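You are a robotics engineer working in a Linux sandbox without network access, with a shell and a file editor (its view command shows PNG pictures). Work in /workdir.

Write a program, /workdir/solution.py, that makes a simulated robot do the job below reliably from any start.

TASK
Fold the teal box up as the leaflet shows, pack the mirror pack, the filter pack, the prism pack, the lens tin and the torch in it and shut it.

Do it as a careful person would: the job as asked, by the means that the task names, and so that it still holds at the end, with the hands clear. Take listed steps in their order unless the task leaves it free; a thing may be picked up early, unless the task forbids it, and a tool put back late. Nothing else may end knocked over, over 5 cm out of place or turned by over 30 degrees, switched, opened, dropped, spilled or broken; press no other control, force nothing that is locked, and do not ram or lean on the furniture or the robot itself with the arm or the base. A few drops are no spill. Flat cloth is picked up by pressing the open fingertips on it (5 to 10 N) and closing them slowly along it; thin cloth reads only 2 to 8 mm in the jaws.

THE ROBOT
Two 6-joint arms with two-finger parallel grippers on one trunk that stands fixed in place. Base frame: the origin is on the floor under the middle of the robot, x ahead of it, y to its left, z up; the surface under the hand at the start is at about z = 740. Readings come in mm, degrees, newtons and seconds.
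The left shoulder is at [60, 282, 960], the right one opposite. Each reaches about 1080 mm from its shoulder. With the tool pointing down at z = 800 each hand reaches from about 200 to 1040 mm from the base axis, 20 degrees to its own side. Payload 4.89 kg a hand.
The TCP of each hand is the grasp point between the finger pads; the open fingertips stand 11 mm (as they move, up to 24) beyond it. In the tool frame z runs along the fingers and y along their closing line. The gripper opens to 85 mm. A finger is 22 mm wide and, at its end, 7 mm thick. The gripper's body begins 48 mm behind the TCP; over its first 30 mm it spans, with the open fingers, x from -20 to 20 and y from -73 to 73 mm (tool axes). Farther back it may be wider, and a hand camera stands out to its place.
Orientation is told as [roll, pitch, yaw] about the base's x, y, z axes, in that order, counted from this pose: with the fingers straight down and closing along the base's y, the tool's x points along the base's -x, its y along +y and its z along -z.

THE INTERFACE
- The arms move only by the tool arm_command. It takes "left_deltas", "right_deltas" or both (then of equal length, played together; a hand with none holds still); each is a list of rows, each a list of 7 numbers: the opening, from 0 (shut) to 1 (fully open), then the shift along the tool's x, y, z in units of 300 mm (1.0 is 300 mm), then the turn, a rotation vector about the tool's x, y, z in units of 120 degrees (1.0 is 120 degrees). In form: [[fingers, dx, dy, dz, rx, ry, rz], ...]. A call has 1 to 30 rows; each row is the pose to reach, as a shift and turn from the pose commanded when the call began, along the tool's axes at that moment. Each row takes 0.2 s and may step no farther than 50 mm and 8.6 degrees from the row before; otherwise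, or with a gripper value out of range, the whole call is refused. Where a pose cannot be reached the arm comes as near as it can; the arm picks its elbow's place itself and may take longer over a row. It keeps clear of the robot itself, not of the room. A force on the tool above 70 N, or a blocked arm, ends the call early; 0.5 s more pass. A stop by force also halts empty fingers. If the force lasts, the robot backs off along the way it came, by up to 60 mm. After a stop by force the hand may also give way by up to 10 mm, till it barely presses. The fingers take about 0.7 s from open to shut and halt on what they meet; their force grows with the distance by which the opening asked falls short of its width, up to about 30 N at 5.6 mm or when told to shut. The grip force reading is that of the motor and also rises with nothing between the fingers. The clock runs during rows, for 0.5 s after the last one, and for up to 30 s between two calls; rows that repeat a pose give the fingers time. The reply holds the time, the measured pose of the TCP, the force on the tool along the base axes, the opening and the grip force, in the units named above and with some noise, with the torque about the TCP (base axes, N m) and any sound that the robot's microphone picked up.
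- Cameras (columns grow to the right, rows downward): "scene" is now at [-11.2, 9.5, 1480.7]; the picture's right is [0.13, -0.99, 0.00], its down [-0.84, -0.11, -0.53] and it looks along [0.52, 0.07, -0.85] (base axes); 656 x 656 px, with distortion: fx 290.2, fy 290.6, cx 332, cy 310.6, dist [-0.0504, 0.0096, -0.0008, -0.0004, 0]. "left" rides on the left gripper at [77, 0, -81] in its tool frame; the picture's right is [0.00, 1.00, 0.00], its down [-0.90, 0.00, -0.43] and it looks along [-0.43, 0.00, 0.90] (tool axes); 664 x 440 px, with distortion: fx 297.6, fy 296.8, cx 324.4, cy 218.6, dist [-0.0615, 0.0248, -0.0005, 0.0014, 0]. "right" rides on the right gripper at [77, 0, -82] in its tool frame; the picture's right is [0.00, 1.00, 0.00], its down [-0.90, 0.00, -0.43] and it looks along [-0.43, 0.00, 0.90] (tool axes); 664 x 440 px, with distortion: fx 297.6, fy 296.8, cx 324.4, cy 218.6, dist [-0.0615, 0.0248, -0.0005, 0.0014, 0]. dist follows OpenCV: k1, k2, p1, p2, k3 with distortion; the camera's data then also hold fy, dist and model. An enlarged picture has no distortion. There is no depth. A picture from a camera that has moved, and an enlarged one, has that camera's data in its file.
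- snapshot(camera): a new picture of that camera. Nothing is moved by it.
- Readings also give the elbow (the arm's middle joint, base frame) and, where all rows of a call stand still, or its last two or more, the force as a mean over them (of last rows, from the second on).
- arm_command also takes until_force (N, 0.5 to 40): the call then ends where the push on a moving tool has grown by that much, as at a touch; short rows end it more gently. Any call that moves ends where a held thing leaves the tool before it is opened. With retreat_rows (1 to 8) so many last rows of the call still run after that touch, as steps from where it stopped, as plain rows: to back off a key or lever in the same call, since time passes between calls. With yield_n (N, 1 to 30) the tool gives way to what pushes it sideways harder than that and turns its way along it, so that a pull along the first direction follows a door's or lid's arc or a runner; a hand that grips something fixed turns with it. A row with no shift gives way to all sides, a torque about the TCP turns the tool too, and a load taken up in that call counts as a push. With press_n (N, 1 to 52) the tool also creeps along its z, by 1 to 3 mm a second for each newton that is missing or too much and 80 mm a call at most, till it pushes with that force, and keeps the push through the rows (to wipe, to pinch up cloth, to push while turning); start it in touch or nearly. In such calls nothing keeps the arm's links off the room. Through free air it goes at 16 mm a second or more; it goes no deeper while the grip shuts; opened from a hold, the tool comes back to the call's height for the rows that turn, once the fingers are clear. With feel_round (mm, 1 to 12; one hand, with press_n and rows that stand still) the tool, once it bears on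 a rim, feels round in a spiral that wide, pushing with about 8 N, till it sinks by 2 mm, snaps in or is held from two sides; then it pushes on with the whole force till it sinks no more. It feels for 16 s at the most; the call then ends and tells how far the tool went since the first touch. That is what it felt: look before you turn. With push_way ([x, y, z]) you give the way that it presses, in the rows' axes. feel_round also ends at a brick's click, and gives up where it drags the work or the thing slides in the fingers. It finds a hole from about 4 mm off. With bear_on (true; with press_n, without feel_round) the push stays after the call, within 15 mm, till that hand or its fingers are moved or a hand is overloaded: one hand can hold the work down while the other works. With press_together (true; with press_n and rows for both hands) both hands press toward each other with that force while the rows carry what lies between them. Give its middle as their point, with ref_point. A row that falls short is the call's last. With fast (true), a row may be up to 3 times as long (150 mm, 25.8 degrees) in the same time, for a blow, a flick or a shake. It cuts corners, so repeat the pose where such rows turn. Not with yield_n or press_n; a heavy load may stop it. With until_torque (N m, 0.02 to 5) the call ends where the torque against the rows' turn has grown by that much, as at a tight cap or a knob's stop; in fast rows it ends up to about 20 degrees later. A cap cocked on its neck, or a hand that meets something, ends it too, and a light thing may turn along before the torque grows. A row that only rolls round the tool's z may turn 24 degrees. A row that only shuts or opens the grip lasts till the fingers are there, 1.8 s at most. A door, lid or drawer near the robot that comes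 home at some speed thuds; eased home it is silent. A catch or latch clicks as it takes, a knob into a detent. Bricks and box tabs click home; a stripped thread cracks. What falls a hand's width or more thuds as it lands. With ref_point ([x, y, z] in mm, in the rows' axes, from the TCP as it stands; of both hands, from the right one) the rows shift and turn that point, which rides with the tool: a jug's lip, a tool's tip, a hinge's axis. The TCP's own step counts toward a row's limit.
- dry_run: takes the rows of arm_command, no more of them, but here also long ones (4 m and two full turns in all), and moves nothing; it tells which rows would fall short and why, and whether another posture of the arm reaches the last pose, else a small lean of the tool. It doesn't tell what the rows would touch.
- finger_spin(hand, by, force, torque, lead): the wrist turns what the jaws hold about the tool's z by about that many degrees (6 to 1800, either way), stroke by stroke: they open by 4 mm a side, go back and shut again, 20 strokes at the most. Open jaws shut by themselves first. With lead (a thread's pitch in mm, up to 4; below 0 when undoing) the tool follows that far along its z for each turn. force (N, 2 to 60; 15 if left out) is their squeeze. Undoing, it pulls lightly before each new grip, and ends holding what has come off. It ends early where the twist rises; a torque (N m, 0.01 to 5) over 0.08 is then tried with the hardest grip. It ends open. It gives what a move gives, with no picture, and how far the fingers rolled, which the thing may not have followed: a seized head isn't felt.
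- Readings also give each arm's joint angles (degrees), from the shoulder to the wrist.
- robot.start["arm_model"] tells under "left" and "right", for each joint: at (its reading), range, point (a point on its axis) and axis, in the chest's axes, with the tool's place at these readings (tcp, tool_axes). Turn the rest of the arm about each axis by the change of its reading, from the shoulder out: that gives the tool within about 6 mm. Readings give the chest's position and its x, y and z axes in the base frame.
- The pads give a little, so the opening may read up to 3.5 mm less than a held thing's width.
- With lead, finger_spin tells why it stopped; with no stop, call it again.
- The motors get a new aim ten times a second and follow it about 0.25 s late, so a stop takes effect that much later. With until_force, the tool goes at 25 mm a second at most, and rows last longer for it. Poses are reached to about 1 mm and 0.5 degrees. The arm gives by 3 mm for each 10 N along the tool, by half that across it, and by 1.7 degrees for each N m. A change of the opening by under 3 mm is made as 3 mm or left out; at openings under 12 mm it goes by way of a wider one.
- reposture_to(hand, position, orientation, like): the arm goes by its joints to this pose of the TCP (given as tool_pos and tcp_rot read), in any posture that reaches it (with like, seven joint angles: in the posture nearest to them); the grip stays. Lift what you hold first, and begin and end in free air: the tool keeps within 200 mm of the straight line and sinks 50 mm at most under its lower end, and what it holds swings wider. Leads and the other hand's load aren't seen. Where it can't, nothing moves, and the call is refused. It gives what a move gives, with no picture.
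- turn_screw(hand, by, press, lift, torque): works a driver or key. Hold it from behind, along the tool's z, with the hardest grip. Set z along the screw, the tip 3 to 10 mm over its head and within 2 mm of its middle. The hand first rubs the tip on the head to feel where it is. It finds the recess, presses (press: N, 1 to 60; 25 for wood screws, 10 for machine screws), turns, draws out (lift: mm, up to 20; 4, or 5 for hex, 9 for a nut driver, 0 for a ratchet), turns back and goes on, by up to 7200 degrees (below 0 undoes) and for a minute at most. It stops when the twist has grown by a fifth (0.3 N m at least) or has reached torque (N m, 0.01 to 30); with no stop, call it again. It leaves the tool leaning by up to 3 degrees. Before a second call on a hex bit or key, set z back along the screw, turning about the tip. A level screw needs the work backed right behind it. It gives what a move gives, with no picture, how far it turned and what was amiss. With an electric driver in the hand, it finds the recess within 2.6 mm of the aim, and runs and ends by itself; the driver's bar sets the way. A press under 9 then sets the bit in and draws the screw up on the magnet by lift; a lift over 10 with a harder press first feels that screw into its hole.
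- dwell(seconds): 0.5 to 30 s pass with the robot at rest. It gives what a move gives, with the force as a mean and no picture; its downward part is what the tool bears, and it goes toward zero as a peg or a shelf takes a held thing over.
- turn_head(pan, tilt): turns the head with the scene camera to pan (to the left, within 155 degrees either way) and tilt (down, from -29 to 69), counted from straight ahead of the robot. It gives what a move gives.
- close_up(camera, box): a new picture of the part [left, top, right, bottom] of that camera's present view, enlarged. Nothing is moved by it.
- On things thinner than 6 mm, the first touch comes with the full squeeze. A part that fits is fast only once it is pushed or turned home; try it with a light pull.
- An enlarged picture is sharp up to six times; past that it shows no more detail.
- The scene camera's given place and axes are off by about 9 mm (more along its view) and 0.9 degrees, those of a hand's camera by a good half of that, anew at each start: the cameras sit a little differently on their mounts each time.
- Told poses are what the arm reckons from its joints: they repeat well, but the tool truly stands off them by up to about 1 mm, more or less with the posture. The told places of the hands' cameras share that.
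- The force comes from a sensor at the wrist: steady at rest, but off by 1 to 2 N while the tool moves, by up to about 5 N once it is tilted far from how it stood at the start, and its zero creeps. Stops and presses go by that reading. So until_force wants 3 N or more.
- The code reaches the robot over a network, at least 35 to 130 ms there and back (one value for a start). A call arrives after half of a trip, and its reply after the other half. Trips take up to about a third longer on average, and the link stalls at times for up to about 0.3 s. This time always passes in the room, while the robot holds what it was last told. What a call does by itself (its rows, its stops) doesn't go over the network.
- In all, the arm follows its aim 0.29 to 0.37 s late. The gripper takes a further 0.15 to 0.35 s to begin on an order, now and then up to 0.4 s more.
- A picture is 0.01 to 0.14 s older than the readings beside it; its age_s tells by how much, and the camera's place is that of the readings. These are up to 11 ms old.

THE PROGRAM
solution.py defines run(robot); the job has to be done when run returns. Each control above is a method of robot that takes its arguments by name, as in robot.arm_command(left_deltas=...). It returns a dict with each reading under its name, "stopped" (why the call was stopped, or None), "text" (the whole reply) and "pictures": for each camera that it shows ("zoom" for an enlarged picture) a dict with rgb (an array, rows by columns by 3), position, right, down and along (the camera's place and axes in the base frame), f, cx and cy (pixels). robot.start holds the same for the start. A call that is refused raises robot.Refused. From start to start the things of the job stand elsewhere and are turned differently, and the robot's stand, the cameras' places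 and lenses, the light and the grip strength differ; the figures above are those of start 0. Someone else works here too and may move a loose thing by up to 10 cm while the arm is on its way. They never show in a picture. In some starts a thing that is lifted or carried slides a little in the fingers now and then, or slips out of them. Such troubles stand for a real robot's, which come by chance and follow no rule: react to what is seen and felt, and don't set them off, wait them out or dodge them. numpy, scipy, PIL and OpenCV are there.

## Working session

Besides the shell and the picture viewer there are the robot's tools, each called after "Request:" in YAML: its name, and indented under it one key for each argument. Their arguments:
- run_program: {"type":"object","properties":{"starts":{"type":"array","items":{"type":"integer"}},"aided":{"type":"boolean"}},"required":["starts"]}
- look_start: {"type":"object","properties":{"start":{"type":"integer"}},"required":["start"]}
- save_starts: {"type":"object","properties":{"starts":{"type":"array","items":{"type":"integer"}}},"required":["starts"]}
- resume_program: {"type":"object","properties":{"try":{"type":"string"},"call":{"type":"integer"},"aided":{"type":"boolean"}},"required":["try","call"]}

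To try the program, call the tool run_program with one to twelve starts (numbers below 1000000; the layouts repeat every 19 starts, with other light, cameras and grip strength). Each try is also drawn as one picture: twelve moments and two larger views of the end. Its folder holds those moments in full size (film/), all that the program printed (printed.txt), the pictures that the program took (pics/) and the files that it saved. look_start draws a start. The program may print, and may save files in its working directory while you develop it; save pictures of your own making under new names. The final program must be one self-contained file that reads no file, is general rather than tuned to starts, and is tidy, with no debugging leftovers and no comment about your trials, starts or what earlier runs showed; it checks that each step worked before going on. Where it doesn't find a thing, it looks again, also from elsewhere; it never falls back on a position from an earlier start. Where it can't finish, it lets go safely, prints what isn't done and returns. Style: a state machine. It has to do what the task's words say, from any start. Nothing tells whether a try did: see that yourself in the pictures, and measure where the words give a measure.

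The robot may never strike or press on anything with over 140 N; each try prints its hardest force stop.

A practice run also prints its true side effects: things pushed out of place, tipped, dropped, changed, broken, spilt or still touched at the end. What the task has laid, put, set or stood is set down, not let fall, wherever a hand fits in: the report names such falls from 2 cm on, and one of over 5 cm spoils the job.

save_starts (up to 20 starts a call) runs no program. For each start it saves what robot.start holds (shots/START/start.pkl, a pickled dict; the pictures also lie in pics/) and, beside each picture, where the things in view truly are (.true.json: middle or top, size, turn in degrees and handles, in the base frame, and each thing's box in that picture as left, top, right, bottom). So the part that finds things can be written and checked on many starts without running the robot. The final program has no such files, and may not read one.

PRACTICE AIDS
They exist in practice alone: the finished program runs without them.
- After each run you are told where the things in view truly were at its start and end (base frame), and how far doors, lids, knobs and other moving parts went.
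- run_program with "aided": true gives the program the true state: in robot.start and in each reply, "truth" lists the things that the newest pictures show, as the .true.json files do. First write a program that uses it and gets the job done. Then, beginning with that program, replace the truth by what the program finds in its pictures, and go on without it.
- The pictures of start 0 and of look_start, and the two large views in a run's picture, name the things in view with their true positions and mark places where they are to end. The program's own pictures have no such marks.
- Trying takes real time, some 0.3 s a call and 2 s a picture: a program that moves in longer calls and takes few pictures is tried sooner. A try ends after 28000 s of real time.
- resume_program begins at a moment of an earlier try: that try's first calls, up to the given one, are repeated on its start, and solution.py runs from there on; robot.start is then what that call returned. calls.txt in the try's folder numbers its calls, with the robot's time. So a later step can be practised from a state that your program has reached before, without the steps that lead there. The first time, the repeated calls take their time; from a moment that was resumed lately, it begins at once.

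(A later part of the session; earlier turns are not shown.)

View /tmp/m.png

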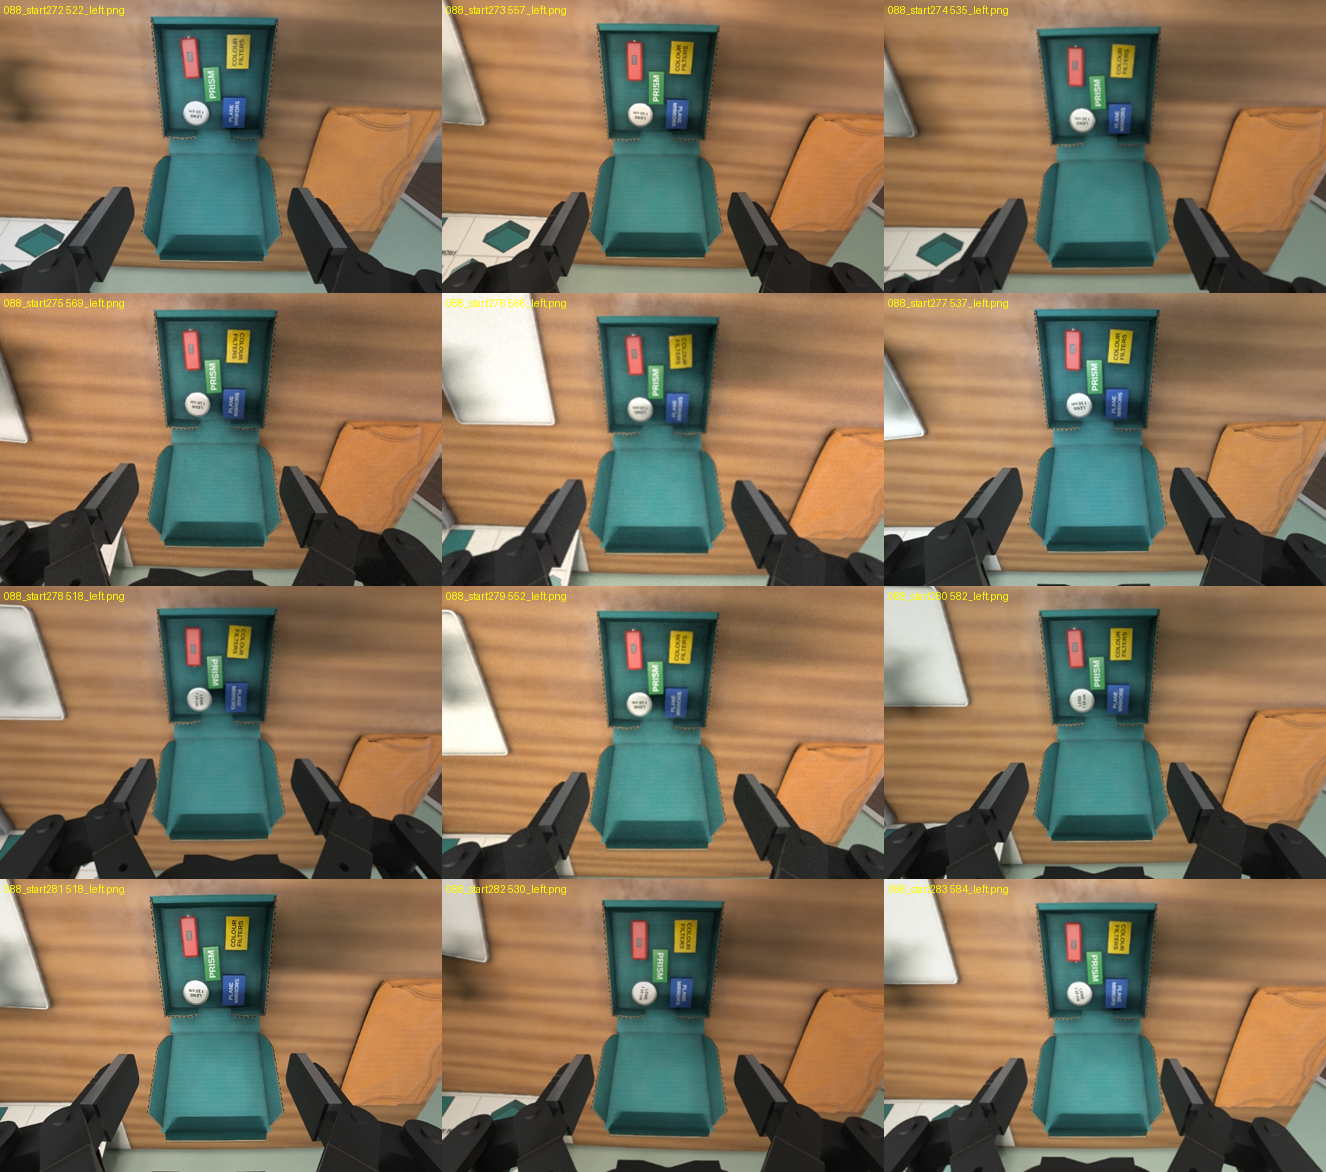

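Request:
run_program:
  starts: [284,285,286,287,288,289,290,291,292,293,294,295]

```text
start 284: the program ran to its end; ended at 1175 s after 528 calls; force stops 0; side effects: none; picture: runs/089_start284/film.png
truly, at the start (base frame, mm): teal box middle [517.0, 192.0, 741.0], turned 34.0 degrees; mirror pack middle [340.0, -156.0, 753.0], turned 75.0 degrees; teal box inside top [516.0, 193.0, 743.0], turned 34.0 degrees; filter pack middle [364.0, -69.0, 752.0], turned 75.0 degrees; prism pack middle [422.0, -178.0, 755.0], turned 75.0 degrees; lens tin middle [446.0, -92.0, 753.0], turned 75.0 degrees; torch middle [516.0, -157.0, 753.0], turned 75.0 degrees; blue cloth middle [661.0, -409.0, 766.0], its own corners [[783.0, -405.0, 745.0], [675.0, -445.0, 745.0], [540.0, -435.0, 764.0], [673.0, -415.0, 792.0]], 20% lying open; grey tray middle [685.0, -435.0, 752.0], turned 180.0 degrees; teal box front wall middle [582.0, 96.0, 741.0], turned to -0.0 degrees (shut 90.0, open 0.0); teal box right front ear middle [674.0, 157.0, 741.0], turned to -0.0 degrees (shut 90.0, open 0.0); teal box wall top middle [597.0, 73.0, 741.0], turned to -0.0 degrees (shut 90.0, open 0.0); teal box right side middle [608.0, 254.0, 741.0], turned to 0.0 degrees (shut 90.0, open 0.0); teal box inner wall middle [613.0, 51.0, 741.0], turned to 0.0 degrees (shut 90.0, open 0.0); teal box left front ear middle [492.0, 32.0, 741.0], turned to -0.0 degrees (shut 90.0, open 0.0); teal box left side middle [425.0, 129.0, 741.0], turned to 0.0 degrees (shut 90.0, open 0.0)
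truly, at the end (base frame, mm): teal box middle [435.0, 294.0, 741.0], turned -89.0 degrees; teal box inside top [437.0, 294.0, 743.0], turned -89.0 degrees; cream goods tray middle [434.0, -135.0, 746.0], turned 75.0 degrees; teal box left lid wing middle [437.0, 377.0, 771.0], turned to 87.7 degrees (shut 90.0, open 0.0); teal box left side middle [434.0, 381.0, 766.0], turned to 89.6 degrees (shut 90.0, open 0.0); teal box lid middle [442.0, 294.0, 789.0], turned to 92.3 degrees (shut 90.0, open 0.0); teal box right side middle [437.0, 208.0, 766.0], turned to 89.4 degrees (shut 90.0, open 0.0); teal box right lid wing middle [440.0, 212.0, 771.0], turned to 87.7 degrees (shut 90.0, open 0.0); orange t-shirt middle [696.0, 654.0, 746.0], its own corners (two of the hem, then the upper outer ends) [[861.0, 779.0, 742.0], [529.0, 777.0, 742.0], [628.0, 676.0, 745.0], [764.0, 671.0, 745.0]], the middle of its top edge [695.0, 755.0, 746.0], 49% lying open; teal box wall top middle [347.0, 293.0, 790.0], turned to 90.3 degrees (shut 90.0, open 0.0); teal box back wall middle [528.0, 296.0, 766.0], turned to 87.9 degrees (shut 90.0, open 0.0); teal box lid flap middle [355.0, 293.0, 769.0], turned to 87.5 degrees (shut 90.0, open 0.0); teal box inner wall middle [350.0, 293.0, 766.0], turned to 88.8 degrees (shut 90.0, open 0.0); teal box front wall middle [343.0, 293.0, 766.0], turned to 89.4 degrees (shut 90.0, open 0.0)
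truly, parts that move: teal box front wall turns from 90 (shut) to 0 (open) degrees: -0 at the start, -0 to 91 on the way, 89.4 at the end; teal box right front ear turns from 90 (shut) to 0 (open) degrees: -0 at the start, -27.6 to 136.9 on the way, 89.6 at the end; teal box wall top turns from 90 (shut) to 0 (open) degrees: -0 at the start, -0 to 97.5 on the way, 90.3 at the end; teal box right side turns from 90 (shut) to 0 (open) degrees: 0 at the start, 0 to 146 on the way, 89.4 at the end; teal box inner wall turns from 90 (shut) to 0 (open) degrees: 0 at the start, 0 to 108.8 on the way, 88.8 at the end; teal box left front ear turns from 90 (shut) to 0 (open) degrees: -0 at the start, -27.9 to 135.8 on the way, 89.6 at the end; teal box left side turns from 90 (shut) to 0 (open) degrees: 0 at the start, 0 to 146.7 on the way, 89.6 at the end; teal box back wall turns from 90 (shut) to 0 (open) degrees: -0 at the start, -0.2 to 90.1 on the way, 87.9 at the end
The box is packed and shut.

start 285: the program ran to its end; ended at 1194 s after 527 calls; force stops 0; side effects: none; picture: runs/089_start285/film.png
truly, at the start (base frame, mm): teal box middle [476.0, 216.0, 741.0], turned -80.0 degrees; mirror pack middle [486.0, -93.0, 753.0], turned -90.0 degrees; teal box inside top [478.0, 216.0, 743.0], turned -80.0 degrees; filter pack middle [486.0, -183.0, 752.0], turned -90.0 degrees; prism pack middle [401.0, -93.0, 755.0], turned -90.0 degrees; lens tin middle [401.0, -183.0, 753.0], turned -90.0 degrees; torch middle [316.0, -137.0, 753.0], turned -90.0 degrees; blue cloth middle [611.0, -358.0, 766.0], its own corners [[733.0, -355.0, 745.0], [625.0, -395.0, 745.0], [490.0, -385.0, 764.0], [623.0, -365.0, 792.0]], 20% lying open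; grey tray middle [635.0, -385.0, 752.0], turned -180.0 degrees; teal box lid middle [699.0, 254.0, 741.0], turned to 0.0 degrees (shut 90.0, open 0.0); teal box right lid wing middle [719.0, 155.0, 741.0], turned to 0.0 degrees (shut 90.0, open 0.0); teal box back wall middle [590.0, 235.0, 741.0], turned to -0.0 degrees (shut 90.0, open 0.0); teal box right back ear middle [608.0, 126.0, 741.0], turned to 0.0 degrees (shut 90.0, open 0.0); teal box left lid wing middle [685.0, 354.0, 741.0], turned to 0.0 degrees (shut 90.0, open 0.0); teal box lid flap middle [804.0, 272.0, 741.0], turned to 0.0 degrees (shut 90.0, open 0.0); kit box leaflet middle [895.0, -154.0, 873.0], turned -90.0 degrees
truly, at the end (base frame, mm): teal box middle [435.0, 298.0, 741.0], turned -88.0 degrees; teal box inside top [437.0, 298.0, 743.0], turned -88.0 degrees; cream goods tray middle [401.0, -138.0, 746.0], turned -90.0 degrees; teal box left lid wing middle [435.0, 381.0, 770.0], turned to 87.8 degrees (shut 90.0, open 0.0); teal box left side middle [432.0, 384.0, 766.0], turned to 89.8 degrees (shut 90.0, open 0.0); orange t-shirt middle [645.0, 705.0, 746.0], its own corners (two of the hem, then the upper outer ends) [[811.0, 829.0, 742.0], [478.0, 829.0, 742.0], [576.0, 726.0, 745.0], [713.0, 722.0, 745.0]], the middle of its top edge [645.0, 805.0, 746.0], 49% lying open; teal box lid middle [441.0, 298.0, 789.0], turned to 91.7 degrees (shut 90.0, open 0.0); teal box right side middle [438.0, 211.0, 766.0], turned to 89.7 degrees (shut 90.0, open 0.0); teal box right lid wing middle [441.0, 215.0, 770.0], turned to 87.8 degrees (shut 90.0, open 0.0); teal box back wall middle [527.0, 301.0, 766.0], turned to 88.6 degrees (shut 90.0, open 0.0); teal box wall top middle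 [347.0, 295.0, 789.0], turned to 92.0 degrees (shut 90.0, open 0.0); teal box lid flap middle [354.0, 295.0, 769.0], turned to 88.2 degrees (shut 90.0, open 0.0); teal box inner wall middle [351.0, 295.0, 766.0], turned to 87.1 degrees (shut 90.0, open 0.0); teal box front wall middle [343.0, 294.0, 766.0], turned to 89.4 degrees (shut 90.0, open 0.0); blue cloth middle [611.0, -358.0, 766.0], its own corners [[733.0, -355.0, 745.0], [625.0, -395.0, 745.0], [490.0, -385.0, 764.0], [623.0, -365.0, 792.0]], 20% lying open; grey tray middle [635.0, -385.0, 752.0], turned -180.0 degrees
truly, parts that move: teal box lid turns from 90 (shut) to 0 (open) degrees: 0 at the start, -0.2 to 91.7 on the way, 91.7 at the end; teal box right lid wing turns from 90 (shut) to 0 (open) degrees: 0 at the start, 0 to 128.1 on the way, 87.8 at the end; teal box back wall turns from 90 (shut) to 0 (open) degrees: -0 at the start, -0.3 to 90 on the way, 88.6 at the end; teal box right back ear turns from 90 (shut) to 0 (open) degrees: 0 at the start, -27.8 to 146 on the way, 89.5 at the end; teal box left lid wing turns from 90 (shut) to 0 (open) degrees: 0 at the start, 0 to 127.1 on the way, 87.8 at the end; teal box lid flap turns from 90 (shut) to 0 (open) degrees: 0 at the start, 0 to 122.9 on the way, 88.2 at the end; teal box right front ear turns from 90 (shut) to 0 (open) degrees: -0 at the start, -27.9 to 135.8 on the way, 89.6 at the end; teal box right side turns from 90 (shut) to 0 (open) degrees: 0 at the start, 0 to 146.1 on the way, 89.7 at the end
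The box is packed and shut.

start 286: the program ran to its end; ended at 1230 s after 524 calls; force stops 0; side effects: none; picture: runs/089_start286/film.png
truly, at the start (base frame, mm): teal box middle [392.0, 234.0, 741.0], turned -74.0 degrees; mirror pack middle [473.0, -91.0, 753.0], turned -82.0 degrees; teal box inside top [393.0, 234.0, 743.0], turned -74.0 degrees; filter pack middle [486.0, -181.0, 752.0], turned -82.0 degrees; prism pack middle [389.0, -104.0, 755.0], turned -82.0 degrees; lens tin middle [402.0, -193.0, 753.0], turned -82.0 degrees; torch middle [311.0, -161.0, 753.0], turned -82.0 degrees; blue cloth middle [611.0, -359.0, 766.0], its own corners [[733.0, -355.0, 745.0], [625.0, -395.0, 745.0], [490.0, -385.0, 764.0], [623.0, -365.0, 792.0]], 20% lying open; grey tray middle [635.0, -385.0, 752.0], turned 180.0 degrees; teal box right back ear middle [533.0, 159.0, 741.0], turned to 0.0 degrees (shut 90.0, open 0.0); teal box right lid wing middle [640.0, 199.0, 741.0], turned to 0.0 degrees (shut 90.0, open 0.0); teal box right side middle [422.0, 127.0, 741.0], turned to 0.0 degrees (shut 90.0, open 0.0); teal box back wall middle [503.0, 265.0, 741.0], turned to -0.0 degrees (shut 90.0, open 0.0); kit box leaflet middle [888.0, -188.0, 873.0], turned -90.0 degrees; teal box lid middle [610.0, 295.0, 741.0], turned to 0.0 degrees (shut 90.0, open 0.0); cream goods tray middle [395.0, -148.0, 746.0], turned -82.0 degrees
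truly, at the end (base frame, mm): teal box middle [446.0, 294.0, 741.0], turned -90.0 degrees; teal box inside top [447.0, 294.0, 743.0], turned -90.0 degrees; cream goods tray middle [395.0, -148.0, 746.0], turned -82.0 degrees; teal box left lid wing middle [449.0, 377.0, 771.0], turned to 87.7 degrees (shut 90.0, open 0.0); teal box left side middle [445.0, 381.0, 766.0], turned to 89.6 degrees (shut 90.0, open 0.0); orange t-shirt middle [645.0, 705.0, 746.0], its own corners (two of the hem, then the upper outer ends) [[811.0, 829.0, 742.0], [479.0, 829.0, 742.0], [576.0, 726.0, 745.0], [714.0, 721.0, 745.0]], the middle of its top edge [645.0, 805.0, 746.0], 49% lying open; teal box lid middle [452.0, 294.0, 790.0], turned to 92.1 degrees (shut 90.0, open 0.0); teal box right side middle [446.0, 207.0, 766.0], turned to 89.4 degrees (shut 90.0, open 0.0); teal box right lid wing middle [449.0, 211.0, 771.0], turned to 87.7 degrees (shut 90.0, open 0.0); teal box wall top middle [357.0, 294.0, 790.0], turned to 89.6 degrees (shut 90.0, open 0.0); teal box lid flap middle [365.0, 294.0, 770.0], turned to 87.6 degrees (shut 90.0, open 0.0); teal box back wall middle [538.0, 295.0, 766.0], turned to 87.9 degrees (shut 90.0, open 0.0); teal box inner wall middle [361.0, 294.0, 766.0], turned to 89.6 degrees (shut 90.0, open 0.0); teal box front wall middle [354.0, 294.0, 766.0], turned to 89.4 degrees (shut 90.0, open 0.0); blue cloth middle [611.0, -359.0, 766.0], its own corners [[733.0, -355.0, 745.0], [625.0, -395.0, 745.0], [490.0, -385.0, 764.0], [623.0, -365.0, 792.0]], 20% lying open; grey tray middle [635.0, -385.0, 752.0], turned 180.0 degrees
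truly, parts that move: teal box right back ear turns from 90 (shut) to 0 (open) degrees: 0 at the start, -27.5 to 148.2 on the way, 89.4 at the end; teal box right lid wing turns from 90 (shut) to 0 (open) degrees: 0 at the start, 0 to 125.7 on the way, 87.7 at the end; teal box right side turns from 90 (shut) to 0 (open) degrees: 0 at the start, 0 to 146 on the way, 89.4 at the end; teal box back wall turns from 90 (shut) to 0 (open) degrees: -0 at the start, -0.2 to 89.8 on the way, 87.9 at the end; teal box lid turns from 90 (shut) to 0 (open) degrees: 0 at the start, -0.2 to 92.1 on the way, 92.1 at the end; teal box right front ear turns from 90 (shut) to 0 (open) degrees: -0 at the start, -27.5 to 139.1 on the way, 89.6 at the end; teal box left back ear turns from 90 (shut) to 0 (open) degrees: 0 at the start, -28.1 to 144.9 on the way, 89.4 at the end; teal box left side turns from 90 (shut) to 0 (open) degrees: 0 at the start, 0 to 146.8 on the way, 89.6 at the end
The box is packed and shut.

start 287: the program ran to its end; ended at 1205 s after 530 calls; force stops 0; side effects: none; picture: runs/089_start287/film.png
truly, at the start (base frame, mm): teal box middle [455.0, 183.0, 741.0], turned -108.0 degrees; mirror pack middle [342.0, -103.0, 753.0], turned 82.0 degrees; teal box inside top [457.0, 182.0, 743.0], turned -108.0 degrees; filter pack middle [354.0, -14.0, 752.0], turned 82.0 degrees; prism pack middle [426.0, -115.0, 755.0], turned 82.0 degrees; lens tin middle [439.0, -26.0, 753.0], turned 82.0 degrees; torch middle [517.0, -82.0, 753.0], turned 82.0 degrees; teal box left lid wing middle [705.0, 207.0, 741.0], turned to 0.0 degrees (shut 90.0, open 0.0); blue cloth middle [661.0, -308.0, 766.0], its own corners [[783.0, -305.0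, 745.0], [675.0, -345.0, 745.0], [540.0, -335.0, 764.0], [673.0, -315.0, 792.0]], 20% lying open; teal box left back ear middle [599.0, 252.0, 741.0], turned to 0.0 degrees (shut 90.0, open 0.0); teal box lid middle [671.0, 113.0, 741.0], turned to 0.0 degrees (shut 90.0, open 0.0); grey tray middle [685.0, -335.0, 752.0], turned -180.0 degrees; teal box back wall middle [566.0, 147.0, 741.0], turned to -0.0 degrees (shut 90.0, open 0.0); teal box lid flap middle [771.0, 80.0, 741.0], turned to 0.0 degrees (shut 90.0, open 0.0); teal box left side middle [490.0, 288.0, 741.0], turned to 0.0 degrees (shut 90.0, open 0.0); teal box right lid wing middle [642.0, 16.0, 741.0], turned to 0.0 degrees (shut 90.0, open 0.0)
truly, at the end (base frame, mm): teal box middle [437.0, 292.0, 741.0], turned -90.0 degrees; teal box inside top [438.0, 292.0, 743.0], turned -90.0 degrees; cream goods tray middle [432.0, -70.0, 746.0], turned 82.0 degrees; teal box left lid wing middle [439.0, 375.0, 771.0], turned to 87.7 degrees (shut 90.0, open 0.0); teal box left side middle [437.0, 379.0, 766.0], turned to 89.3 degrees (shut 90.0, open 0.0); teal box lid middle [443.0, 292.0, 789.0], turned to 91.0 degrees (shut 90.0, open 0.0); teal box right side middle [437.0, 205.0, 766.0], turned to 89.2 degrees (shut 90.0, open 0.0); teal box right lid wing middle [440.0, 210.0, 771.0], turned to 87.7 degrees (shut 90.0, open 0.0); teal box wall top middle [348.0, 292.0, 790.0], turned to 90.5 degrees (shut 90.0, open 0.0); teal box back wall middle [529.0, 293.0, 766.0], turned to 89.0 degrees (shut 90.0, open 0.0); teal box lid flap middle [356.0, 292.0, 770.0], turned to 88.9 degrees (shut 90.0, open 0.0); teal box inner wall middle [352.0, 292.0, 766.0], turned to 88.7 degrees (shut 90.0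, open 0.0); teal box front wall middle [345.0, 292.0, 766.0], turned to 89.4 degrees (shut 90.0, open 0.0); orange t-shirt middle [695.0, 755.0, 746.0], its own corners (two of the hem, then the upper outer ends) [[861.0, 879.0, 742.0], [528.0, 879.0, 742.0], [626.0, 776.0, 745.0], [763.0, 772.0, 745.0]], the middle of its top edge [695.0, 855.0, 746.0], 49% lying open; blue cloth middle [661.0, -308.0, 766.0], its own corners [[783.0, -305.0, 745.0], [675.0, -345.0, 745.0], [540.0, -335.0, 764.0], [673.0, -315.0, 792.0]], 20% lying open; grey tray middle [685.0, -335.0, 752.0], turned -180.0 degrees
truly, parts that move: teal box left lid wing turns from 90 (shut) to 0 (open) degrees: 0 at the start, 0 to 127.8 on the way, 87.7 at the end; teal box left back ear turns from 90 (shut) to 0 (open) degrees: 0 at the start, -27.9 to 144.4 on the way, 89.5 at the end; teal box lid turns from 90 (shut) to 0 (open) degrees: 0 at the start, -0.2 to 91 on the way, 91 at the end; teal box back wall turns from 90 (shut) to 0 (open) degrees: -0 at the start, -0.1 to 90.4 on the way, 89 at the end; teal box lid flap turns from 90 (shut) to 0 (open) degrees: 0 at the start, 0 to 124.4 on the way, 88.9 at the end; teal box left side turns from 90 (shut) to 0 (open) degrees: 0 at the start, 0 to 146.6 on the way, 89.3 at the end; teal box right lid wing turns from 90 (shut) to 0 (open) degrees: 0 at the start, 0 to 126.6 on the way, 87.7 at the end; teal box right back ear turns from 90 (shut) to 0 (open) degrees: 0 at the start, -25.3 to 144.1 on the way, 89.5 at the end
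The box is packed and shut.

start 288: the program ran to its end; ended at 1191 s after 528 calls; force stops 0; side effects: none; picture: runs/089_start288/film.png
truly, at the start (base frame, mm): teal box middle [400.0, 193.0, 741.0], turned -69.0 degrees; mirror pack middle [355.0, -195.0, 753.0], turned 122.0 degrees; teal box inside top [402.0, 194.0, 743.0], turned -69.0 degrees; filter pack middle [307.0, -119.0, 752.0], turned 122.0 degrees; prism pack middle [427.0, -150.0, 755.0], turned 122.0 degrees; lens tin middle [379.0, -74.0, 753.0], turned 122.0 degrees; torch middle [475.0, -67.0, 753.0], turned 122.0 degrees; teal box lid middle [611.0, 276.0, 741.0], turned to 0.0 degrees (shut 90.0, open 0.0); teal box lid flap middle [709.0, 314.0, 741.0], turned to 0.0 degrees (shut 90.0, open 0.0); teal box left lid wing middle [577.0, 371.0, 741.0], turned to 0.0 degrees (shut 90.0, open 0.0); teal box right lid wing middle [650.0, 183.0, 741.0], turned to 0.0 degrees (shut 90.0, open 0.0); blue cloth middle [611.0, -359.0, 766.0], its own corners [[733.0, -355.0, 745.0], [625.0, -395.0, 745.0], [490.0, -385.0, 764.0], [623.0, -365.0, 792.0]], 20% lying open; teal box back wall middle [508.0, 235.0, 741.0], turned to -0.0 degrees (shut 90.0, open 0.0); teal box left back ear middle [467.0, 338.0, 741.0], turned to 0.0 degrees (shut 90.0, open 0.0); teal box right back ear middle [547.0, 132.0, 741.0], turned to 0.0 degrees (shut 90.0, open 0.0); grey tray middle [635.0, -385.0, 752.0], turned 180.0 degrees
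truly, at the end (base frame, mm): teal box middle [440.0, 292.0, 741.0], turned -90.0 degrees; teal box inside top [442.0, 292.0, 743.0], turned -90.0 degrees; cream goods tray middle [403.0, -112.0, 746.0], turned 122.0 degrees; teal box left lid wing middle [443.0, 375.0, 771.0], turned to 87.7 degrees (shut 90.0, open 0.0); teal box left side middle [441.0, 379.0, 766.0], turned to 89.6 degrees (shut 90.0, open 0.0); orange t-shirt middle [645.0, 705.0, 746.0], its own corners (two of the hem, then the upper outer ends) [[811.0, 829.0, 742.0], [479.0, 829.0, 742.0], [576.0, 726.0, 745.0], [714.0, 721.0, 745.0]], the middle of its top edge [645.0, 805.0, 746.0], 49% lying open; teal box lid middle [445.0, 292.0, 789.0], turned to 90.4 degrees (shut 90.0, open 0.0); teal box right side middle [440.0, 205.0, 766.0], turned to 89.4 degrees (shut 90.0, open 0.0); teal box right lid wing middle [442.0, 209.0, 771.0], turned to 87.7 degrees (shut 90.0, open 0.0); teal box wall top middle [352.0, 292.0, 789.0], turned to 91.8 degrees (shut 90.0, open 0.0); teal box lid flap middle [359.0, 292.0, 770.0], turned to 89.6 degrees (shut 90.0, open 0.0); teal box back wall middle [532.0, 291.0, 766.0], turned to 89.7 degrees (shut 90.0, open 0.0); teal box inner wall middle [355.0, 292.0, 766.0], turned to 87.3 degrees (shut 90.0, open 0.0); teal box front wall middle [348.0, 292.0, 766.0], turned to 89.4 degrees (shut 90.0, open 0.0); blue cloth middle [611.0, -359.0, 766.0], its own corners [[733.0, -355.0, 745.0], [625.0, -395.0, 745.0], [490.0, -385.0, 764.0], [623.0, -365.0, 792.0]], 20% lying open; grey tray middle [635.0, -385.0, 752.0], turned 180.0 degrees
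truly, parts that move: teal box lid turns from 90 (shut) to 0 (open) degrees: 0 at the start, -0.2 to 90.4 on the way, 90.4 at the end; teal box lid flap turns from 90 (shut) to 0 (open) degrees: 0 at the start, 0 to 124.4 on the way, 89.6 at the end; teal box left lid wing turns from 90 (shut) to 0 (open) degrees: 0 at the start, 0 to 128.8 on the way, 87.7 at the end; teal box right lid wing turns from 90 (shut) to 0 (open) degrees: 0 at the start, 0 to 126.5 on the way, 87.7 at the end; teal box back wall turns from 90 (shut) to 0 (open) degrees: -0 at the start, -0 to 90.4 on the way, 89.7 at the end; teal box left back ear turns from 90 (shut) to 0 (open) degrees: 0 at the start, -33.5 to 143.5 on the way, 89.6 at the end; teal box right back ear turns from 90 (shut) to 0 (open) degrees: 0 at the start, -23.5 to 145 on the way, 89.6 at the end; teal box right front ear turns from 90 (shut) to 0 (open) degrees: -0 at the start, -23.5 to 136.7 on the way, 89.6 at the end
The box is packed and shut.

start 289: the program ran to its end; ended at 1212 s after 558 calls; force stops 0; side effects: none; picture: runs/089_start289/film.png
truly, at the start (base frame, mm): teal box middle [391.0, 214.0, 741.0], turned -69.0 degrees; mirror pack middle [332.0, -196.0, 753.0], turned 121.0 degrees; teal box inside top [392.0, 214.0, 743.0], turned -69.0 degrees; filter pack middle [285.0, -119.0, 752.0], turned 121.0 degrees; prism pack middle [404.0, -151.0, 755.0], turned 121.0 degrees; lens tin middle [358.0, -75.0, 753.0], turned 121.0 degrees; torch middle [454.0, -69.0, 753.0], turned 121.0 degrees; teal box right back ear middle [538.0, 153.0, 741.0], turned to 0.0 degrees (shut 90.0, open 0.0); blue cloth middle [611.0, -359.0, 766.0], its own corners [[733.0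, -355.0, 745.0], [625.0, -395.0, 745.0], [490.0, -385.0, 764.0], [623.0, -365.0, 792.0]], 20% lying open; teal box right side middle [431.0, 111.0, 741.0], turned to 0.0 degrees (shut 90.0, open 0.0); teal box right lid wing middle [641.0, 204.0, 741.0], turned to 0.0 degrees (shut 90.0, open 0.0); teal box back wall middle [499.0, 256.0, 741.0], turned to -0.0 degrees (shut 90.0, open 0.0); grey tray middle [635.0, -385.0, 752.0], turned 180.0 degrees; teal box lid middle [601.0, 296.0, 741.0], turned to 0.0 degrees (shut 90.0, open 0.0); teal box right front ear middle [322.0, 68.0, 741.0], turned to -0.0 degrees (shut 90.0, open 0.0); teal box left back ear middle [458.0, 359.0, 741.0], turned to 0.0 degrees (shut 90.0, open 0.0)
truly, at the end (base frame, mm): teal box middle [437.0, 296.0, 741.0], turned -88.0 degrees; teal box inside top [439.0, 296.0, 743.0], turned -88.0 degrees; cream goods tray middle [381.0, -113.0, 746.0], turned 121.0 degrees; teal box left lid wing middle [438.0, 379.0, 771.0], turned to 87.7 degrees (shut 90.0, open 0.0); teal box left side middle [435.0, 383.0, 766.0], turned to 89.6 degrees (shut 90.0, open 0.0); orange t-shirt middle [645.0, 705.0, 746.0], its own corners (two of the hem, then the upper outer ends) [[811.0, 829.0, 742.0], [479.0, 829.0, 742.0], [576.0, 726.0, 745.0], [714.0, 721.0, 745.0]], the middle of its top edge [645.0, 805.0, 746.0], 49% lying open; teal box lid middle [443.0, 296.0, 789.0], turned to 91.6 degrees (shut 90.0, open 0.0); teal box right side middle [440.0, 210.0, 766.0], turned to 89.6 degrees (shut 90.0, open 0.0); teal box right lid wing middle [442.0, 214.0, 771.0], turned to 87.7 degrees (shut 90.0, open 0.0); teal box wall top middle [349.0, 294.0, 790.0], turned to 88.7 degrees (shut 90.0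, open 0.0); teal box back wall middle [529.0, 299.0, 766.0], turned to 88.5 degrees (shut 90.0, open 0.0); teal box lid flap middle [357.0, 294.0, 770.0], turned to 88.3 degrees (shut 90.0, open 0.0); teal box inner wall middle [353.0, 294.0, 766.0], turned to 90.5 degrees (shut 90.0, open 0.0); teal box front wall middle [345.0, 294.0, 766.0], turned to 89.4 degrees (shut 90.0, open 0.0); blue cloth middle [611.0, -359.0, 766.0], its own corners [[733.0, -355.0, 745.0], [625.0, -395.0, 745.0], [490.0, -385.0, 764.0], [623.0, -365.0, 792.0]], 20% lying open; grey tray middle [635.0, -385.0, 752.0], turned 180.0 degrees
truly, parts that move: teal box right back ear turns from 90 (shut) to 0 (open) degrees: 0 at the start, -27.9 to 146.1 on the way, 89.5 at the end; teal box right side turns from 90 (shut) to 0 (open) degrees: 0 at the start, 0 to 146.4 on the way, 89.6 at the end; teal box right lid wing turns from 90 (shut) to 0 (open) degrees: 0 at the start, 0 to 127.4 on the way, 87.7 at the end; teal box back wall turns from 90 (shut) to 0 (open) degrees: -0 at the start, -0.2 to 90 on the way, 88.5 at the end; teal box lid turns from 90 (shut) to 0 (open) degrees: 0 at the start, -0.2 to 91.6 on the way, 91.6 at the end; teal box right front ear turns from 90 (shut) to 0 (open) degrees: -0 at the start, -27.9 to 135.1 on the way, 89.6 at the end; teal box left back ear turns from 90 (shut) to 0 (open) degrees: 0 at the start, -27.9 to 146.5 on the way, 89.5 at the end; teal box left side turns from 90 (shut) to 0 (open) degrees: 0 at the start, 0 to 146.5 on the way, 89.6 at the end
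pack_good: a good has slipped out of the fingers
The box is packed and shut.

start 290: the program ran to its end; ended at 1221 s after 539 calls; force stops 0; side effects: none; picture: runs/089_start290/film.png
truly, at the start (base frame, mm): teal box middle [512.0, 309.0, 741.0], turned -51.0 degrees; mirror pack middle [486.0, 62.0, 753.0], turned -20.0 degrees; teal box inside top [513.0, 310.0, 743.0], turned -51.0 degrees; filter pack middle [571.0, 32.0, 752.0], turned -20.0 degrees; prism pack middle [458.0, -18.0, 755.0], turned -20.0 degrees; lens tin middle [543.0, -49.0, 753.0], turned -20.0 degrees; torch middle [472.0, -113.0, 753.0], turned -20.0 degrees; teal box back wall middle [601.0, 382.0, 741.0], turned to -0.0 degrees (shut 90.0, open 0.0); cream goods tray middle [500.0, -33.0, 746.0], turned -20.0 degrees; teal box left back ear middle [531.0, 467.0, 741.0], turned to 0.0 degrees (shut 90.0, open 0.0); teal box right back ear middle [671.0, 296.0, 741.0], turned to 0.0 degrees (shut 90.0, open 0.0); teal box left side middle [442.0, 394.0, 741.0], turned to 0.0 degrees (shut 90.0, open 0.0); teal box right side middle [582.0, 223.0, 741.0], turned to 0.0 degrees (shut 90.0, open 0.0); teal box lid middle [687.0, 452.0, 741.0], turned to 0.0 degrees (shut 90.0, open 0.0); teal box front wall middle [422.0, 235.0, 741.0], turned to -0.0 degrees (shut 90.0, open 0.0); teal box left lid wing middle [626.0, 532.0, 741.0], turned to 0.0 degrees (shut 90.0, open 0.0)
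truly, at the end (base frame, mm): teal box middle [436.0, 290.0, 741.0], turned -90.0 degrees; teal box inside top [437.0, 290.0, 743.0], turned -90.0 degrees; cream goods tray middle [500.0, -33.0, 746.0], turned -20.0 degrees; teal box left lid wing middle [439.0, 373.0, 770.0], turned to 87.8 degrees (shut 90.0, open 0.0); teal box left side middle [436.0, 377.0, 766.0], turned to 89.7 degrees (shut 90.0, open 0.0); teal box right side middle [436.0, 204.0, 766.0], turned to 89.6 degrees (shut 90.0, open 0.0); teal box right lid wing middle [438.0, 208.0, 770.0], turned to 87.8 degrees (shut 90.0, open 0.0); teal box lid middle [442.0, 290.0, 789.0], turned to 91.4 degrees (shut 90.0, open 0.0); teal box wall top middle [347.0, 290.0, 789.0], turned to 93.5 degrees (shut 90.0, open 0.0); teal box back wall middle [528.0, 290.0, 766.0], turned to 88.9 degrees (shut 90.0, open 0.0); teal box lid flap middle [355.0, 290.0, 769.0], turned to 88.5 degrees (shut 90.0, open 0.0); teal box inner wall middle [351.0, 290.0, 765.0], turned to 85.6 degrees (shut 90.0, open 0.0); teal box front wall middle [344.0, 290.0, 766.0], turned to 89.4 degrees (shut 90.0, open 0.0); orange t-shirt middle [745.0, 755.0, 746.0], its own corners (two of the hem, then the upper outer ends) [[911.0, 879.0, 742.0], [579.0, 879.0, 742.0], [676.0, 776.0, 745.0], [814.0, 771.0, 745.0]], the middle of its top edge [745.0, 855.0, 746.0], 49% lying open; blue cloth middle [711.0, -309.0, 766.0], its own corners [[833.0, -305.0, 745.0], [725.0, -345.0, 745.0], [590.0, -335.0, 764.0], [723.0, -315.0, 792.0]], 20% lying open
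truly, parts that move: teal box back wall turns from 90 (shut) to 0 (open) degrees: -0 at the start, -0.3 to 90.2 on the way, 88.9 at the end; teal box left back ear turns from 90 (shut) to 0 (open) degrees: 0 at the start, -31.8 to 143.8 on the way, 89.5 at the end; teal box right back ear turns from 90 (shut) to 0 (open) degrees: 0 at the start, -27.9 to 146.3 on the way, 89.5 at the end; teal box left side turns from 90 (shut) to 0 (open) degrees: 0 at the start, 0 to 147.6 on the way, 89.7 at the end; teal box right side turns from 90 (shut) to 0 (open) degrees: 0 at the start, 0 to 146.4 on the way, 89.6 at the end; teal box lid turns from 90 (shut) to 0 (open) degrees: 0 at the start, -0.3 to 91.4 on the way, 91.4 at the end; teal box front wall turns from 90 (shut) to 0 (open) degrees: -0 at the start, -0 to 91 on the way, 89.4 at the end; teal box left lid wing turns from 90 (shut) to 0 (open) degrees: 0 at the start, 0 to 127.7 on the way, 87.8 at the end
The box is packed and shut.

start 291: the program ran to its end; ended at 1255 s after 543 calls; force stops 0; side effects: none; picture: runs/089_start291/film.png
truly, at the start (base frame, mm): teal box middle [494.0, 92.0, 741.0], turned -50.0 degrees; mirror pack middle [482.0, -207.0, 753.0], turned -92.0 degrees; teal box inside top [496.0, 93.0, 743.0], turned -50.0 degrees; filter pack middle [479.0, -296.0, 752.0], turned -92.0 degrees; prism pack middle [397.0, -203.0, 755.0], turned -92.0 degrees; lens tin middle [394.0, -293.0, 753.0], turned -92.0 degrees; torch middle [311.0, -245.0, 753.0], turned -92.0 degrees; blue cloth middle [611.0, -458.0, 766.0], its own corners [[733.0, -455.0, 745.0], [625.0, -495.0, 745.0], [490.0, -485.0, 764.0], [623.0, -465.0, 792.0]], 20% lying open;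 grey tray middle [635.0, -485.0, 752.0], turned -180.0 degrees; teal box back wall middle [583.0, 167.0, 741.0], turned to -0.0 degrees (shut 90.0, open 0.0); teal box right side middle [566.0, 8.0, 741.0], turned to 0.0 degrees (shut 90.0, open 0.0); teal box right back ear middle [654.0, 82.0, 741.0], turned to 0.0 degrees (shut 90.0, open 0.0); teal box left side middle [423.0, 177.0, 741.0], turned to 0.0 degrees (shut 90.0, open 0.0); teal box left back ear middle [511.0, 251.0, 741.0], turned to 0.0 degrees (shut 90.0, open 0.0); teal box front wall middle [406.0, 18.0, 741.0], turned to -0.0 degrees (shut 90.0, open 0.0); teal box lid middle [667.0, 238.0, 741.0], turned to 0.0 degrees (shut 90.0, open 0.0)
truly, at the end (base frame, mm): teal box middle [437.0, 295.0, 741.0], turned -90.0 degrees; teal box inside top [439.0, 295.0, 743.0], turned -90.0 degrees; teal box left lid wing middle [440.0, 378.0, 771.0], turned to 87.7 degrees (shut 90.0, open 0.0); teal box left side middle [437.0, 382.0, 766.0], turned to 89.4 degrees (shut 90.0, open 0.0); cream goods tray middle [396.0, -248.0, 746.0], turned -92.0 degrees; orange t-shirt middle [645.0, 605.0, 746.0], its own corners (two of the hem, then the upper outer ends) [[811.0, 729.0, 742.0], [478.0, 729.0, 742.0], [576.0, 626.0, 745.0], [713.0, 622.0, 745.0]], the middle of its top edge [645.0, 705.0, 746.0], 49% lying open; teal box lid middle [443.0, 295.0, 789.0], turned to 91.4 degrees (shut 90.0, open 0.0); teal box right side middle [437.0, 208.0, 766.0], turned to 89.2 degrees (shut 90.0, open 0.0); teal box right lid wing middle [440.0, 212.0, 771.0], turned to 87.7 degrees (shut 90.0, open 0.0); teal box wall top middle [348.0, 295.0, 789.0], turned to 90.8 degrees (shut 90.0, open 0.0); teal box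 back wall middle [529.0, 295.0, 766.0], turned to 88.8 degrees (shut 90.0, open 0.0); teal box lid flap middle [356.0, 295.0, 769.0], turned to 88.5 degrees (shut 90.0, open 0.0); teal box inner wall middle [352.0, 295.0, 766.0], turned to 88.3 degrees (shut 90.0, open 0.0); teal box front wall middle [345.0, 295.0, 766.0], turned to 89.4 degrees (shut 90.0, open 0.0)
truly, parts that move: teal box back wall turns from 90 (shut) to 0 (open) degrees: -0 at the start, -0 to 90.5 on the way, 88.8 at the end; teal box right side turns from 90 (shut) to 0 (open) degrees: 0 at the start, 0 to 145.9 on the way, 89.2 at the end; teal box right back ear turns from 90 (shut) to 0 (open) degrees: 0 at the start, -27.2 to 144.8 on the way, 89.5 at the end; teal box left side turns from 90 (shut) to 0 (open) degrees: 0 at the start, 0 to 146.7 on the way, 89.4 at the end; teal box left back ear turns from 90 (shut) to 0 (open) degrees: 0 at the start, -27.9 to 144.7 on the way, 89.5 at the end; teal box front wall turns from 90 (shut) to 0 (open) degrees: -0 at the start, -0 to 91.4 on the way, 89.4 at the end; teal box lid turns from 90 (shut) to 0 (open) degrees: 0 at the start, -0.2 to 91.4 on the way, 91.4 at the end; teal box right front ear turns from 90 (shut) to 0 (open) degrees: -0 at the start, -27.3 to 135.2 on the way, 89.6 at the end
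pack_good: the filter pack is not where it was
The box is packed and shut.

start 292: the program ran to its end; ended at 1196 s after 522 calls; force stops 0; side effects: none; picture: runs/089_start292/film.png
truly, at the start (base frame, mm): teal box middle [420.0, 222.0, 741.0], turned -47.0 degrees; mirror pack middle [482.0, -100.0, 753.0], turned -93.0 degrees; teal box inside top [421.0, 223.0, 743.0], turned -47.0 degrees; filter pack middle [478.0, -190.0, 752.0], turned -93.0 degrees; prism pack middle [397.0, -96.0, 755.0], turned -93.0 degrees; lens tin middle [393.0, -186.0, 753.0], turned -93.0 degrees; torch middle [310.0, -137.0, 753.0], turned -93.0 degrees; blue cloth middle [611.0, -359.0, 766.0], its own corners [[733.0, -355.0, 745.0], [625.0, -395.0, 745.0], [490.0, -385.0, 764.0], [623.0, -365.0, 792.0]], 20% lying open; grey tray middle [635.0, -385.0, 752.0], turned 180.0 degrees; teal box right side middle [495.0, 141.0, 741.0], turned to 0.0 degrees (shut 90.0, open 0.0); teal box right back ear middle [580.0, 220.0, 741.0], turned to 0.0 degrees (shut 90.0, open 0.0); teal box back wall middle [505.0, 301.0, 741.0], turned to -0.0 degrees (shut 90.0, open 0.0); teal box right front ear middle [409.0, 61.0, 741.0], turned to -0.0 degrees (shut 90.0, open 0.0); teal box right lid wing middle [657.0, 305.0, 741.0], turned to 0.0 degrees (shut 90.0, open 0.0); kit box leaflet middle [885.0, -165.0, 873.0], turned -90.0 degrees; teal box lid middle [586.0, 376.0, 741.0], turned to 0.0 degrees (shut 90.0, open 0.0)
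truly, at the end (base frame, mm): teal box middle [436.0, 291.0, 741.0], turned -90.0 degrees; teal box inside top [437.0, 291.0, 743.0], turned -90.0 degrees; cream goods tray middle [395.0, -141.0, 746.0], turned -93.0 degrees; teal box left lid wing middle [438.0, 374.0, 770.0], turned to 87.7 degrees (shut 90.0, open 0.0); teal box left side middle [435.0, 378.0, 766.0], turned to 89.6 degrees (shut 90.0, open 0.0); orange t-shirt middle [645.0, 705.0, 746.0], its own corners (two of the hem, then the upper outer ends) [[811.0, 829.0, 742.0], [479.0, 829.0, 742.0], [576.0, 726.0, 745.0], [714.0, 721.0, 745.0]], the middle of its top edge [645.0, 805.0, 746.0], 49% lying open; teal box lid middle [441.0, 291.0, 789.0], turned to 91.2 degrees (shut 90.0, open 0.0); teal box right side middle [436.0, 205.0, 766.0], turned to 89.6 degrees (shut 90.0, open 0.0); teal box right lid wing middle [439.0, 209.0, 770.0], turned to 87.7 degrees (shut 90.0, open 0.0); teal box wall top middle [347.0, 291.0, 789.0], turned to 90.7 degrees (shut 90.0, open 0.0); teal box back wall middle [528.0, 292.0, 766.0], turned to 89.0 degrees (shut 90.0, open 0.0); teal box lid flap middle [355.0, 291.0, 769.0], turned to 88.7 degrees (shut 90.0, open 0.0); teal box inner wall middle [351.0, 291.0, 766.0], turned to 88.5 degrees (shut 90.0, open 0.0); teal box front wall middle [344.0, 291.0, 766.0], turned to 89.4 degrees (shut 90.0, open 0.0); blue cloth middle [611.0, -359.0, 766.0], its own corners [[733.0, -355.0, 745.0], [625.0, -395.0, 745.0], [490.0, -385.0, 764.0], [623.0, -365.0, 792.0]], 20% lying open; grey tray middle [635.0, -385.0, 752.0], turned 180.0 degrees
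truly, parts that move: teal box right side turns from 90 (shut) to 0 (open) degrees: 0 at the start, 0 to 146.6 on the way, 89.6 at the end; teal box right back ear turns from 90 (shut) to 0 (open) degrees: 0 at the start, -27.9 to 147.6 on the way, 89.5 at the end; teal box back wall turns from 90 (shut) to 0 (open) degrees: -0 at the start, -0.1 to 90.5 on the way, 89 at the end; teal box right front ear turns from 90 (shut) to 0 (open) degrees: -0 at the start, -27.9 to 137 on the way, 89.6 at the end; teal box right lid wing turns from 90 (shut) to 0 (open) degrees: 0 at the start, -0.1 to 126.3 on the way, 87.7 at the end; teal box lid turns from 90 (shut) to 0 (open) degrees: 0 at the start, -0.2 to 91.2 on the way, 91.2 at the end; teal box front wall turns from 90 (shut) to 0 (open) degrees: -0 at the start, -0 to 90.7 on the way, 89.4 at the end; teal box inner wall turns from 90 (shut) to 0 (open) degrees: 0 at the start, 0 to 108.4 on the way, 88.5 at the end
The box is packed and shut.

start 293: the program ran to its end; ended at 1195 s after 532 calls; force stops 0; side effects: none; picture: runs/089_start293/film.png
truly, at the start (base frame, mm): teal box middle [535.0, 177.0, 741.0], turned -83.0 degrees; mirror pack middle [479.0, -131.0, 753.0], turned -92.0 degrees; teal box inside top [537.0, 177.0, 743.0], turned -83.0 degrees; filter pack middle [476.0, -221.0, 752.0], turned -92.0 degrees; prism pack middle [394.0, -128.0, 755.0], turned -92.0 degrees; lens tin middle [391.0, -218.0, 753.0], turned -92.0 degrees; torch middle [308.0, -169.0, 753.0], turned -92.0 degrees; blue cloth middle [611.0, -409.0, 766.0], its own corners [[733.0, -405.0, 745.0], [625.0, -445.0, 745.0], [490.0, -435.0, 764.0], [623.0, -415.0, 792.0]], 20% lying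 open; grey tray middle [635.0, -435.0, 752.0], turned 180.0 degrees; teal box back wall middle [650.0, 191.0, 741.0], turned to -0.0 degrees (shut 90.0, open 0.0); teal box right back ear middle [663.0, 81.0, 741.0], turned to 0.0 degrees (shut 90.0, open 0.0); teal box left back ear middle [636.0, 301.0, 741.0], turned to 0.0 degrees (shut 90.0, open 0.0); teal box lid middle [760.0, 204.0, 741.0], turned to 0.0 degrees (shut 90.0, open 0.0); teal box right side middle [548.0, 67.0, 741.0], turned to 0.0 degrees (shut 90.0, open 0.0); teal box left side middle [522.0, 287.0, 741.0], turned to 0.0 degrees (shut 90.0, open 0.0); teal box right lid wing middle [775.0, 105.0, 741.0], turned to 0.0 degrees (shut 90.0, open 0.0)
truly, at the end (base frame, mm): teal box middle [434.0, 298.0, 741.0], turned -91.0 degrees; teal box inside top [436.0, 298.0, 743.0], turned -91.0 degrees; cream goods tray middle [393.0, -173.0, 746.0], turned -92.0 degrees; teal box left lid wing middle [438.0, 381.0, 771.0], turned to 87.8 degrees (shut 90.0, open 0.0); teal box left side middle [435.0, 385.0, 766.0], turned to 89.7 degrees (shut 90.0, open 0.0); orange t-shirt middle [645.0, 655.0, 746.0], its own corners (two of the hem, then the upper outer ends) [[811.0, 779.0, 742.0], [479.0, 779.0, 742.0], [576.0, 676.0, 745.0], [714.0, 671.0, 745.0]], the middle of its top edge [645.0, 755.0, 746.0], 49% lying open; teal box lid middle [441.0, 298.0, 789.0], turned to 91.7 degrees (shut 90.0, open 0.0); teal box right side middle [433.0, 211.0, 766.0], turned to 89.2 degrees (shut 90.0, open 0.0); teal box right lid wing middle [436.0, 215.0, 771.0], turned to 87.7 degrees (shut 90.0, open 0.0); teal box wall top middle [346.0, 299.0, 790.0], turned to 88.5 degrees (shut 90.0, open 0.0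); teal box back wall middle [527.0, 297.0, 766.0], turned to 88.5 degrees (shut 90.0, open 0.0); teal box lid flap middle [354.0, 299.0, 769.0], turned to 88.2 degrees (shut 90.0, open 0.0); teal box inner wall middle [350.0, 299.0, 766.0], turned to 90.7 degrees (shut 90.0, open 0.0); teal box front wall middle [343.0, 299.0, 766.0], turned to 89.4 degrees (shut 90.0, open 0.0); blue cloth middle [611.0, -409.0, 766.0], its own corners [[733.0, -405.0, 745.0], [625.0, -445.0, 745.0], [490.0, -435.0, 764.0], [623.0, -415.0, 792.0]], 20% lying open
truly, parts that move: teal box back wall turns from 90 (shut) to 0 (open) degrees: -0 at the start, -0.1 to 89.9 on the way, 88.5 at the end; teal box right back ear turns from 90 (shut) to 0 (open) degrees: 0 at the start, -26.2 to 146.1 on the way, 89.5 at the end; teal box left back ear turns from 90 (shut) to 0 (open) degrees: 0 at the start, -28.4 to 144.4 on the way, 89.5 at the end; teal box lid turns from 90 (shut) to 0 (open) degrees: 0 at the start, -0.2 to 91.7 on the way, 91.7 at the end; teal box right side turns from 90 (shut) to 0 (open) degrees: 0 at the start, 0 to 145.5 on the way, 89.2 at the end; teal box left side turns from 90 (shut) to 0 (open) degrees: 0 at the start, 0 to 146.9 on the way, 89.7 at the end; teal box right lid wing turns from 90 (shut) to 0 (open) degrees: 0 at the start, 0 to 126.9 on the way, 87.7 at the end; teal box right front ear turns from 90 (shut) to 0 (open) degrees: -0 at the start, -26.2 to 137 on the way, 89.6 at the end
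The box is packed and shut.

start 294: the program ran to its end; ended at 1204 s after 524 calls; force stops 0; side effects: none; picture: runs/089_start294/film.png
truly, at the start (base frame, mm): teal box middle [570.0, 220.0, 741.0], turned -83.0 degrees; mirror pack middle [539.0, -159.0, 753.0], turned -96.0 degrees; teal box inside top [572.0, 221.0, 743.0], turned -83.0 degrees; filter pack middle [529.0, -249.0, 752.0], turned -96.0 degrees; prism pack middle [454.0, -151.0, 755.0], turned -96.0 degrees; lens tin middle [445.0, -240.0, 753.0], turned -96.0 degrees; torch middle [365.0, -187.0, 753.0], turned -96.0 degrees; teal box left lid wing middle [785.0, 350.0, 741.0], turned to 0.0 degrees (shut 90.0, open 0.0); teal box left back ear middle [670.0, 345.0, 741.0], turned to 0.0 degrees (shut 90.0, open 0.0); teal box back wall middle [685.0, 235.0, 741.0], turned to -0.0 degrees (shut 90.0, open 0.0); teal box lid middle [794.0, 250.0, 741.0], turned to 0.0 degrees (shut 90.0, open 0.0); cream goods tray middle [449.0, -195.0, 746.0], turned -96.0 degrees; teal box left side middle [556.0, 330.0, 741.0], turned to 0.0 degrees (shut 90.0, open 0.0); teal box lid flap middle [899.0, 263.0, 741.0], turned to 0.0 degrees (shut 90.0, open 0.0); teal box right lid wing middle [811.0, 150.0, 741.0], turned to 0.0 degrees (shut 90.0, open 0.0); teal box right back ear middle [699.0, 126.0, 741.0], turned to 0.0 degrees (shut 90.0, open 0.0)
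truly, at the end (base frame, mm): teal box middle [436.0, 293.0, 741.0], turned -91.0 degrees; teal box inside top [437.0, 293.0, 743.0], turned -91.0 degrees; cream goods tray middle [449.0, -195.0, 746.0], turned -96.0 degrees; teal box left lid wing middle [440.0, 375.0, 771.0], turned to 87.7 degrees (shut 90.0, open 0.0); teal box left side middle [437.0, 380.0, 766.0], turned to 89.5 degrees (shut 90.0, open 0.0); teal box lid middle [442.0, 293.0, 789.0], turned to 91.3 degrees (shut 90.0, open 0.0); teal box right side middle [434.0, 206.0, 766.0], turned to 89.4 degrees (shut 90.0, open 0.0); teal box right lid wing middle [437.0, 210.0, 771.0], turned to 87.7 degrees (shut 90.0, open 0.0); orange t-shirt middle [695.0, 655.0, 746.0], its own corners (two of the hem, then the upper outer ends) [[861.0, 779.0, 742.0], [529.0, 779.0, 742.0], [626.0, 676.0, 745.0], [764.0, 671.0, 745.0]], the middle of its top edge [695.0, 755.0, 746.0], 49% lying open; teal box wall top middle [347.0, 294.0, 789.0], turned to 92.2 degrees (shut 90.0, open 0.0); teal box back wall middle [528.0, 291.0, 766.0], turned to 88.8 degrees (shut 90.0, open 0.0); teal box lid flap middle [355.0, 294.0, 770.0], turned to 88.6 degrees (shut 90.0, open 0.0); teal box inner wall middle [351.0, 294.0, 766.0], turned to 86.9 degrees (shut 90.0, open 0.0); teal box front wall middle [344.0, 294.0, 766.0], turned to 89.4 degrees (shut 90.0, open 0.0)
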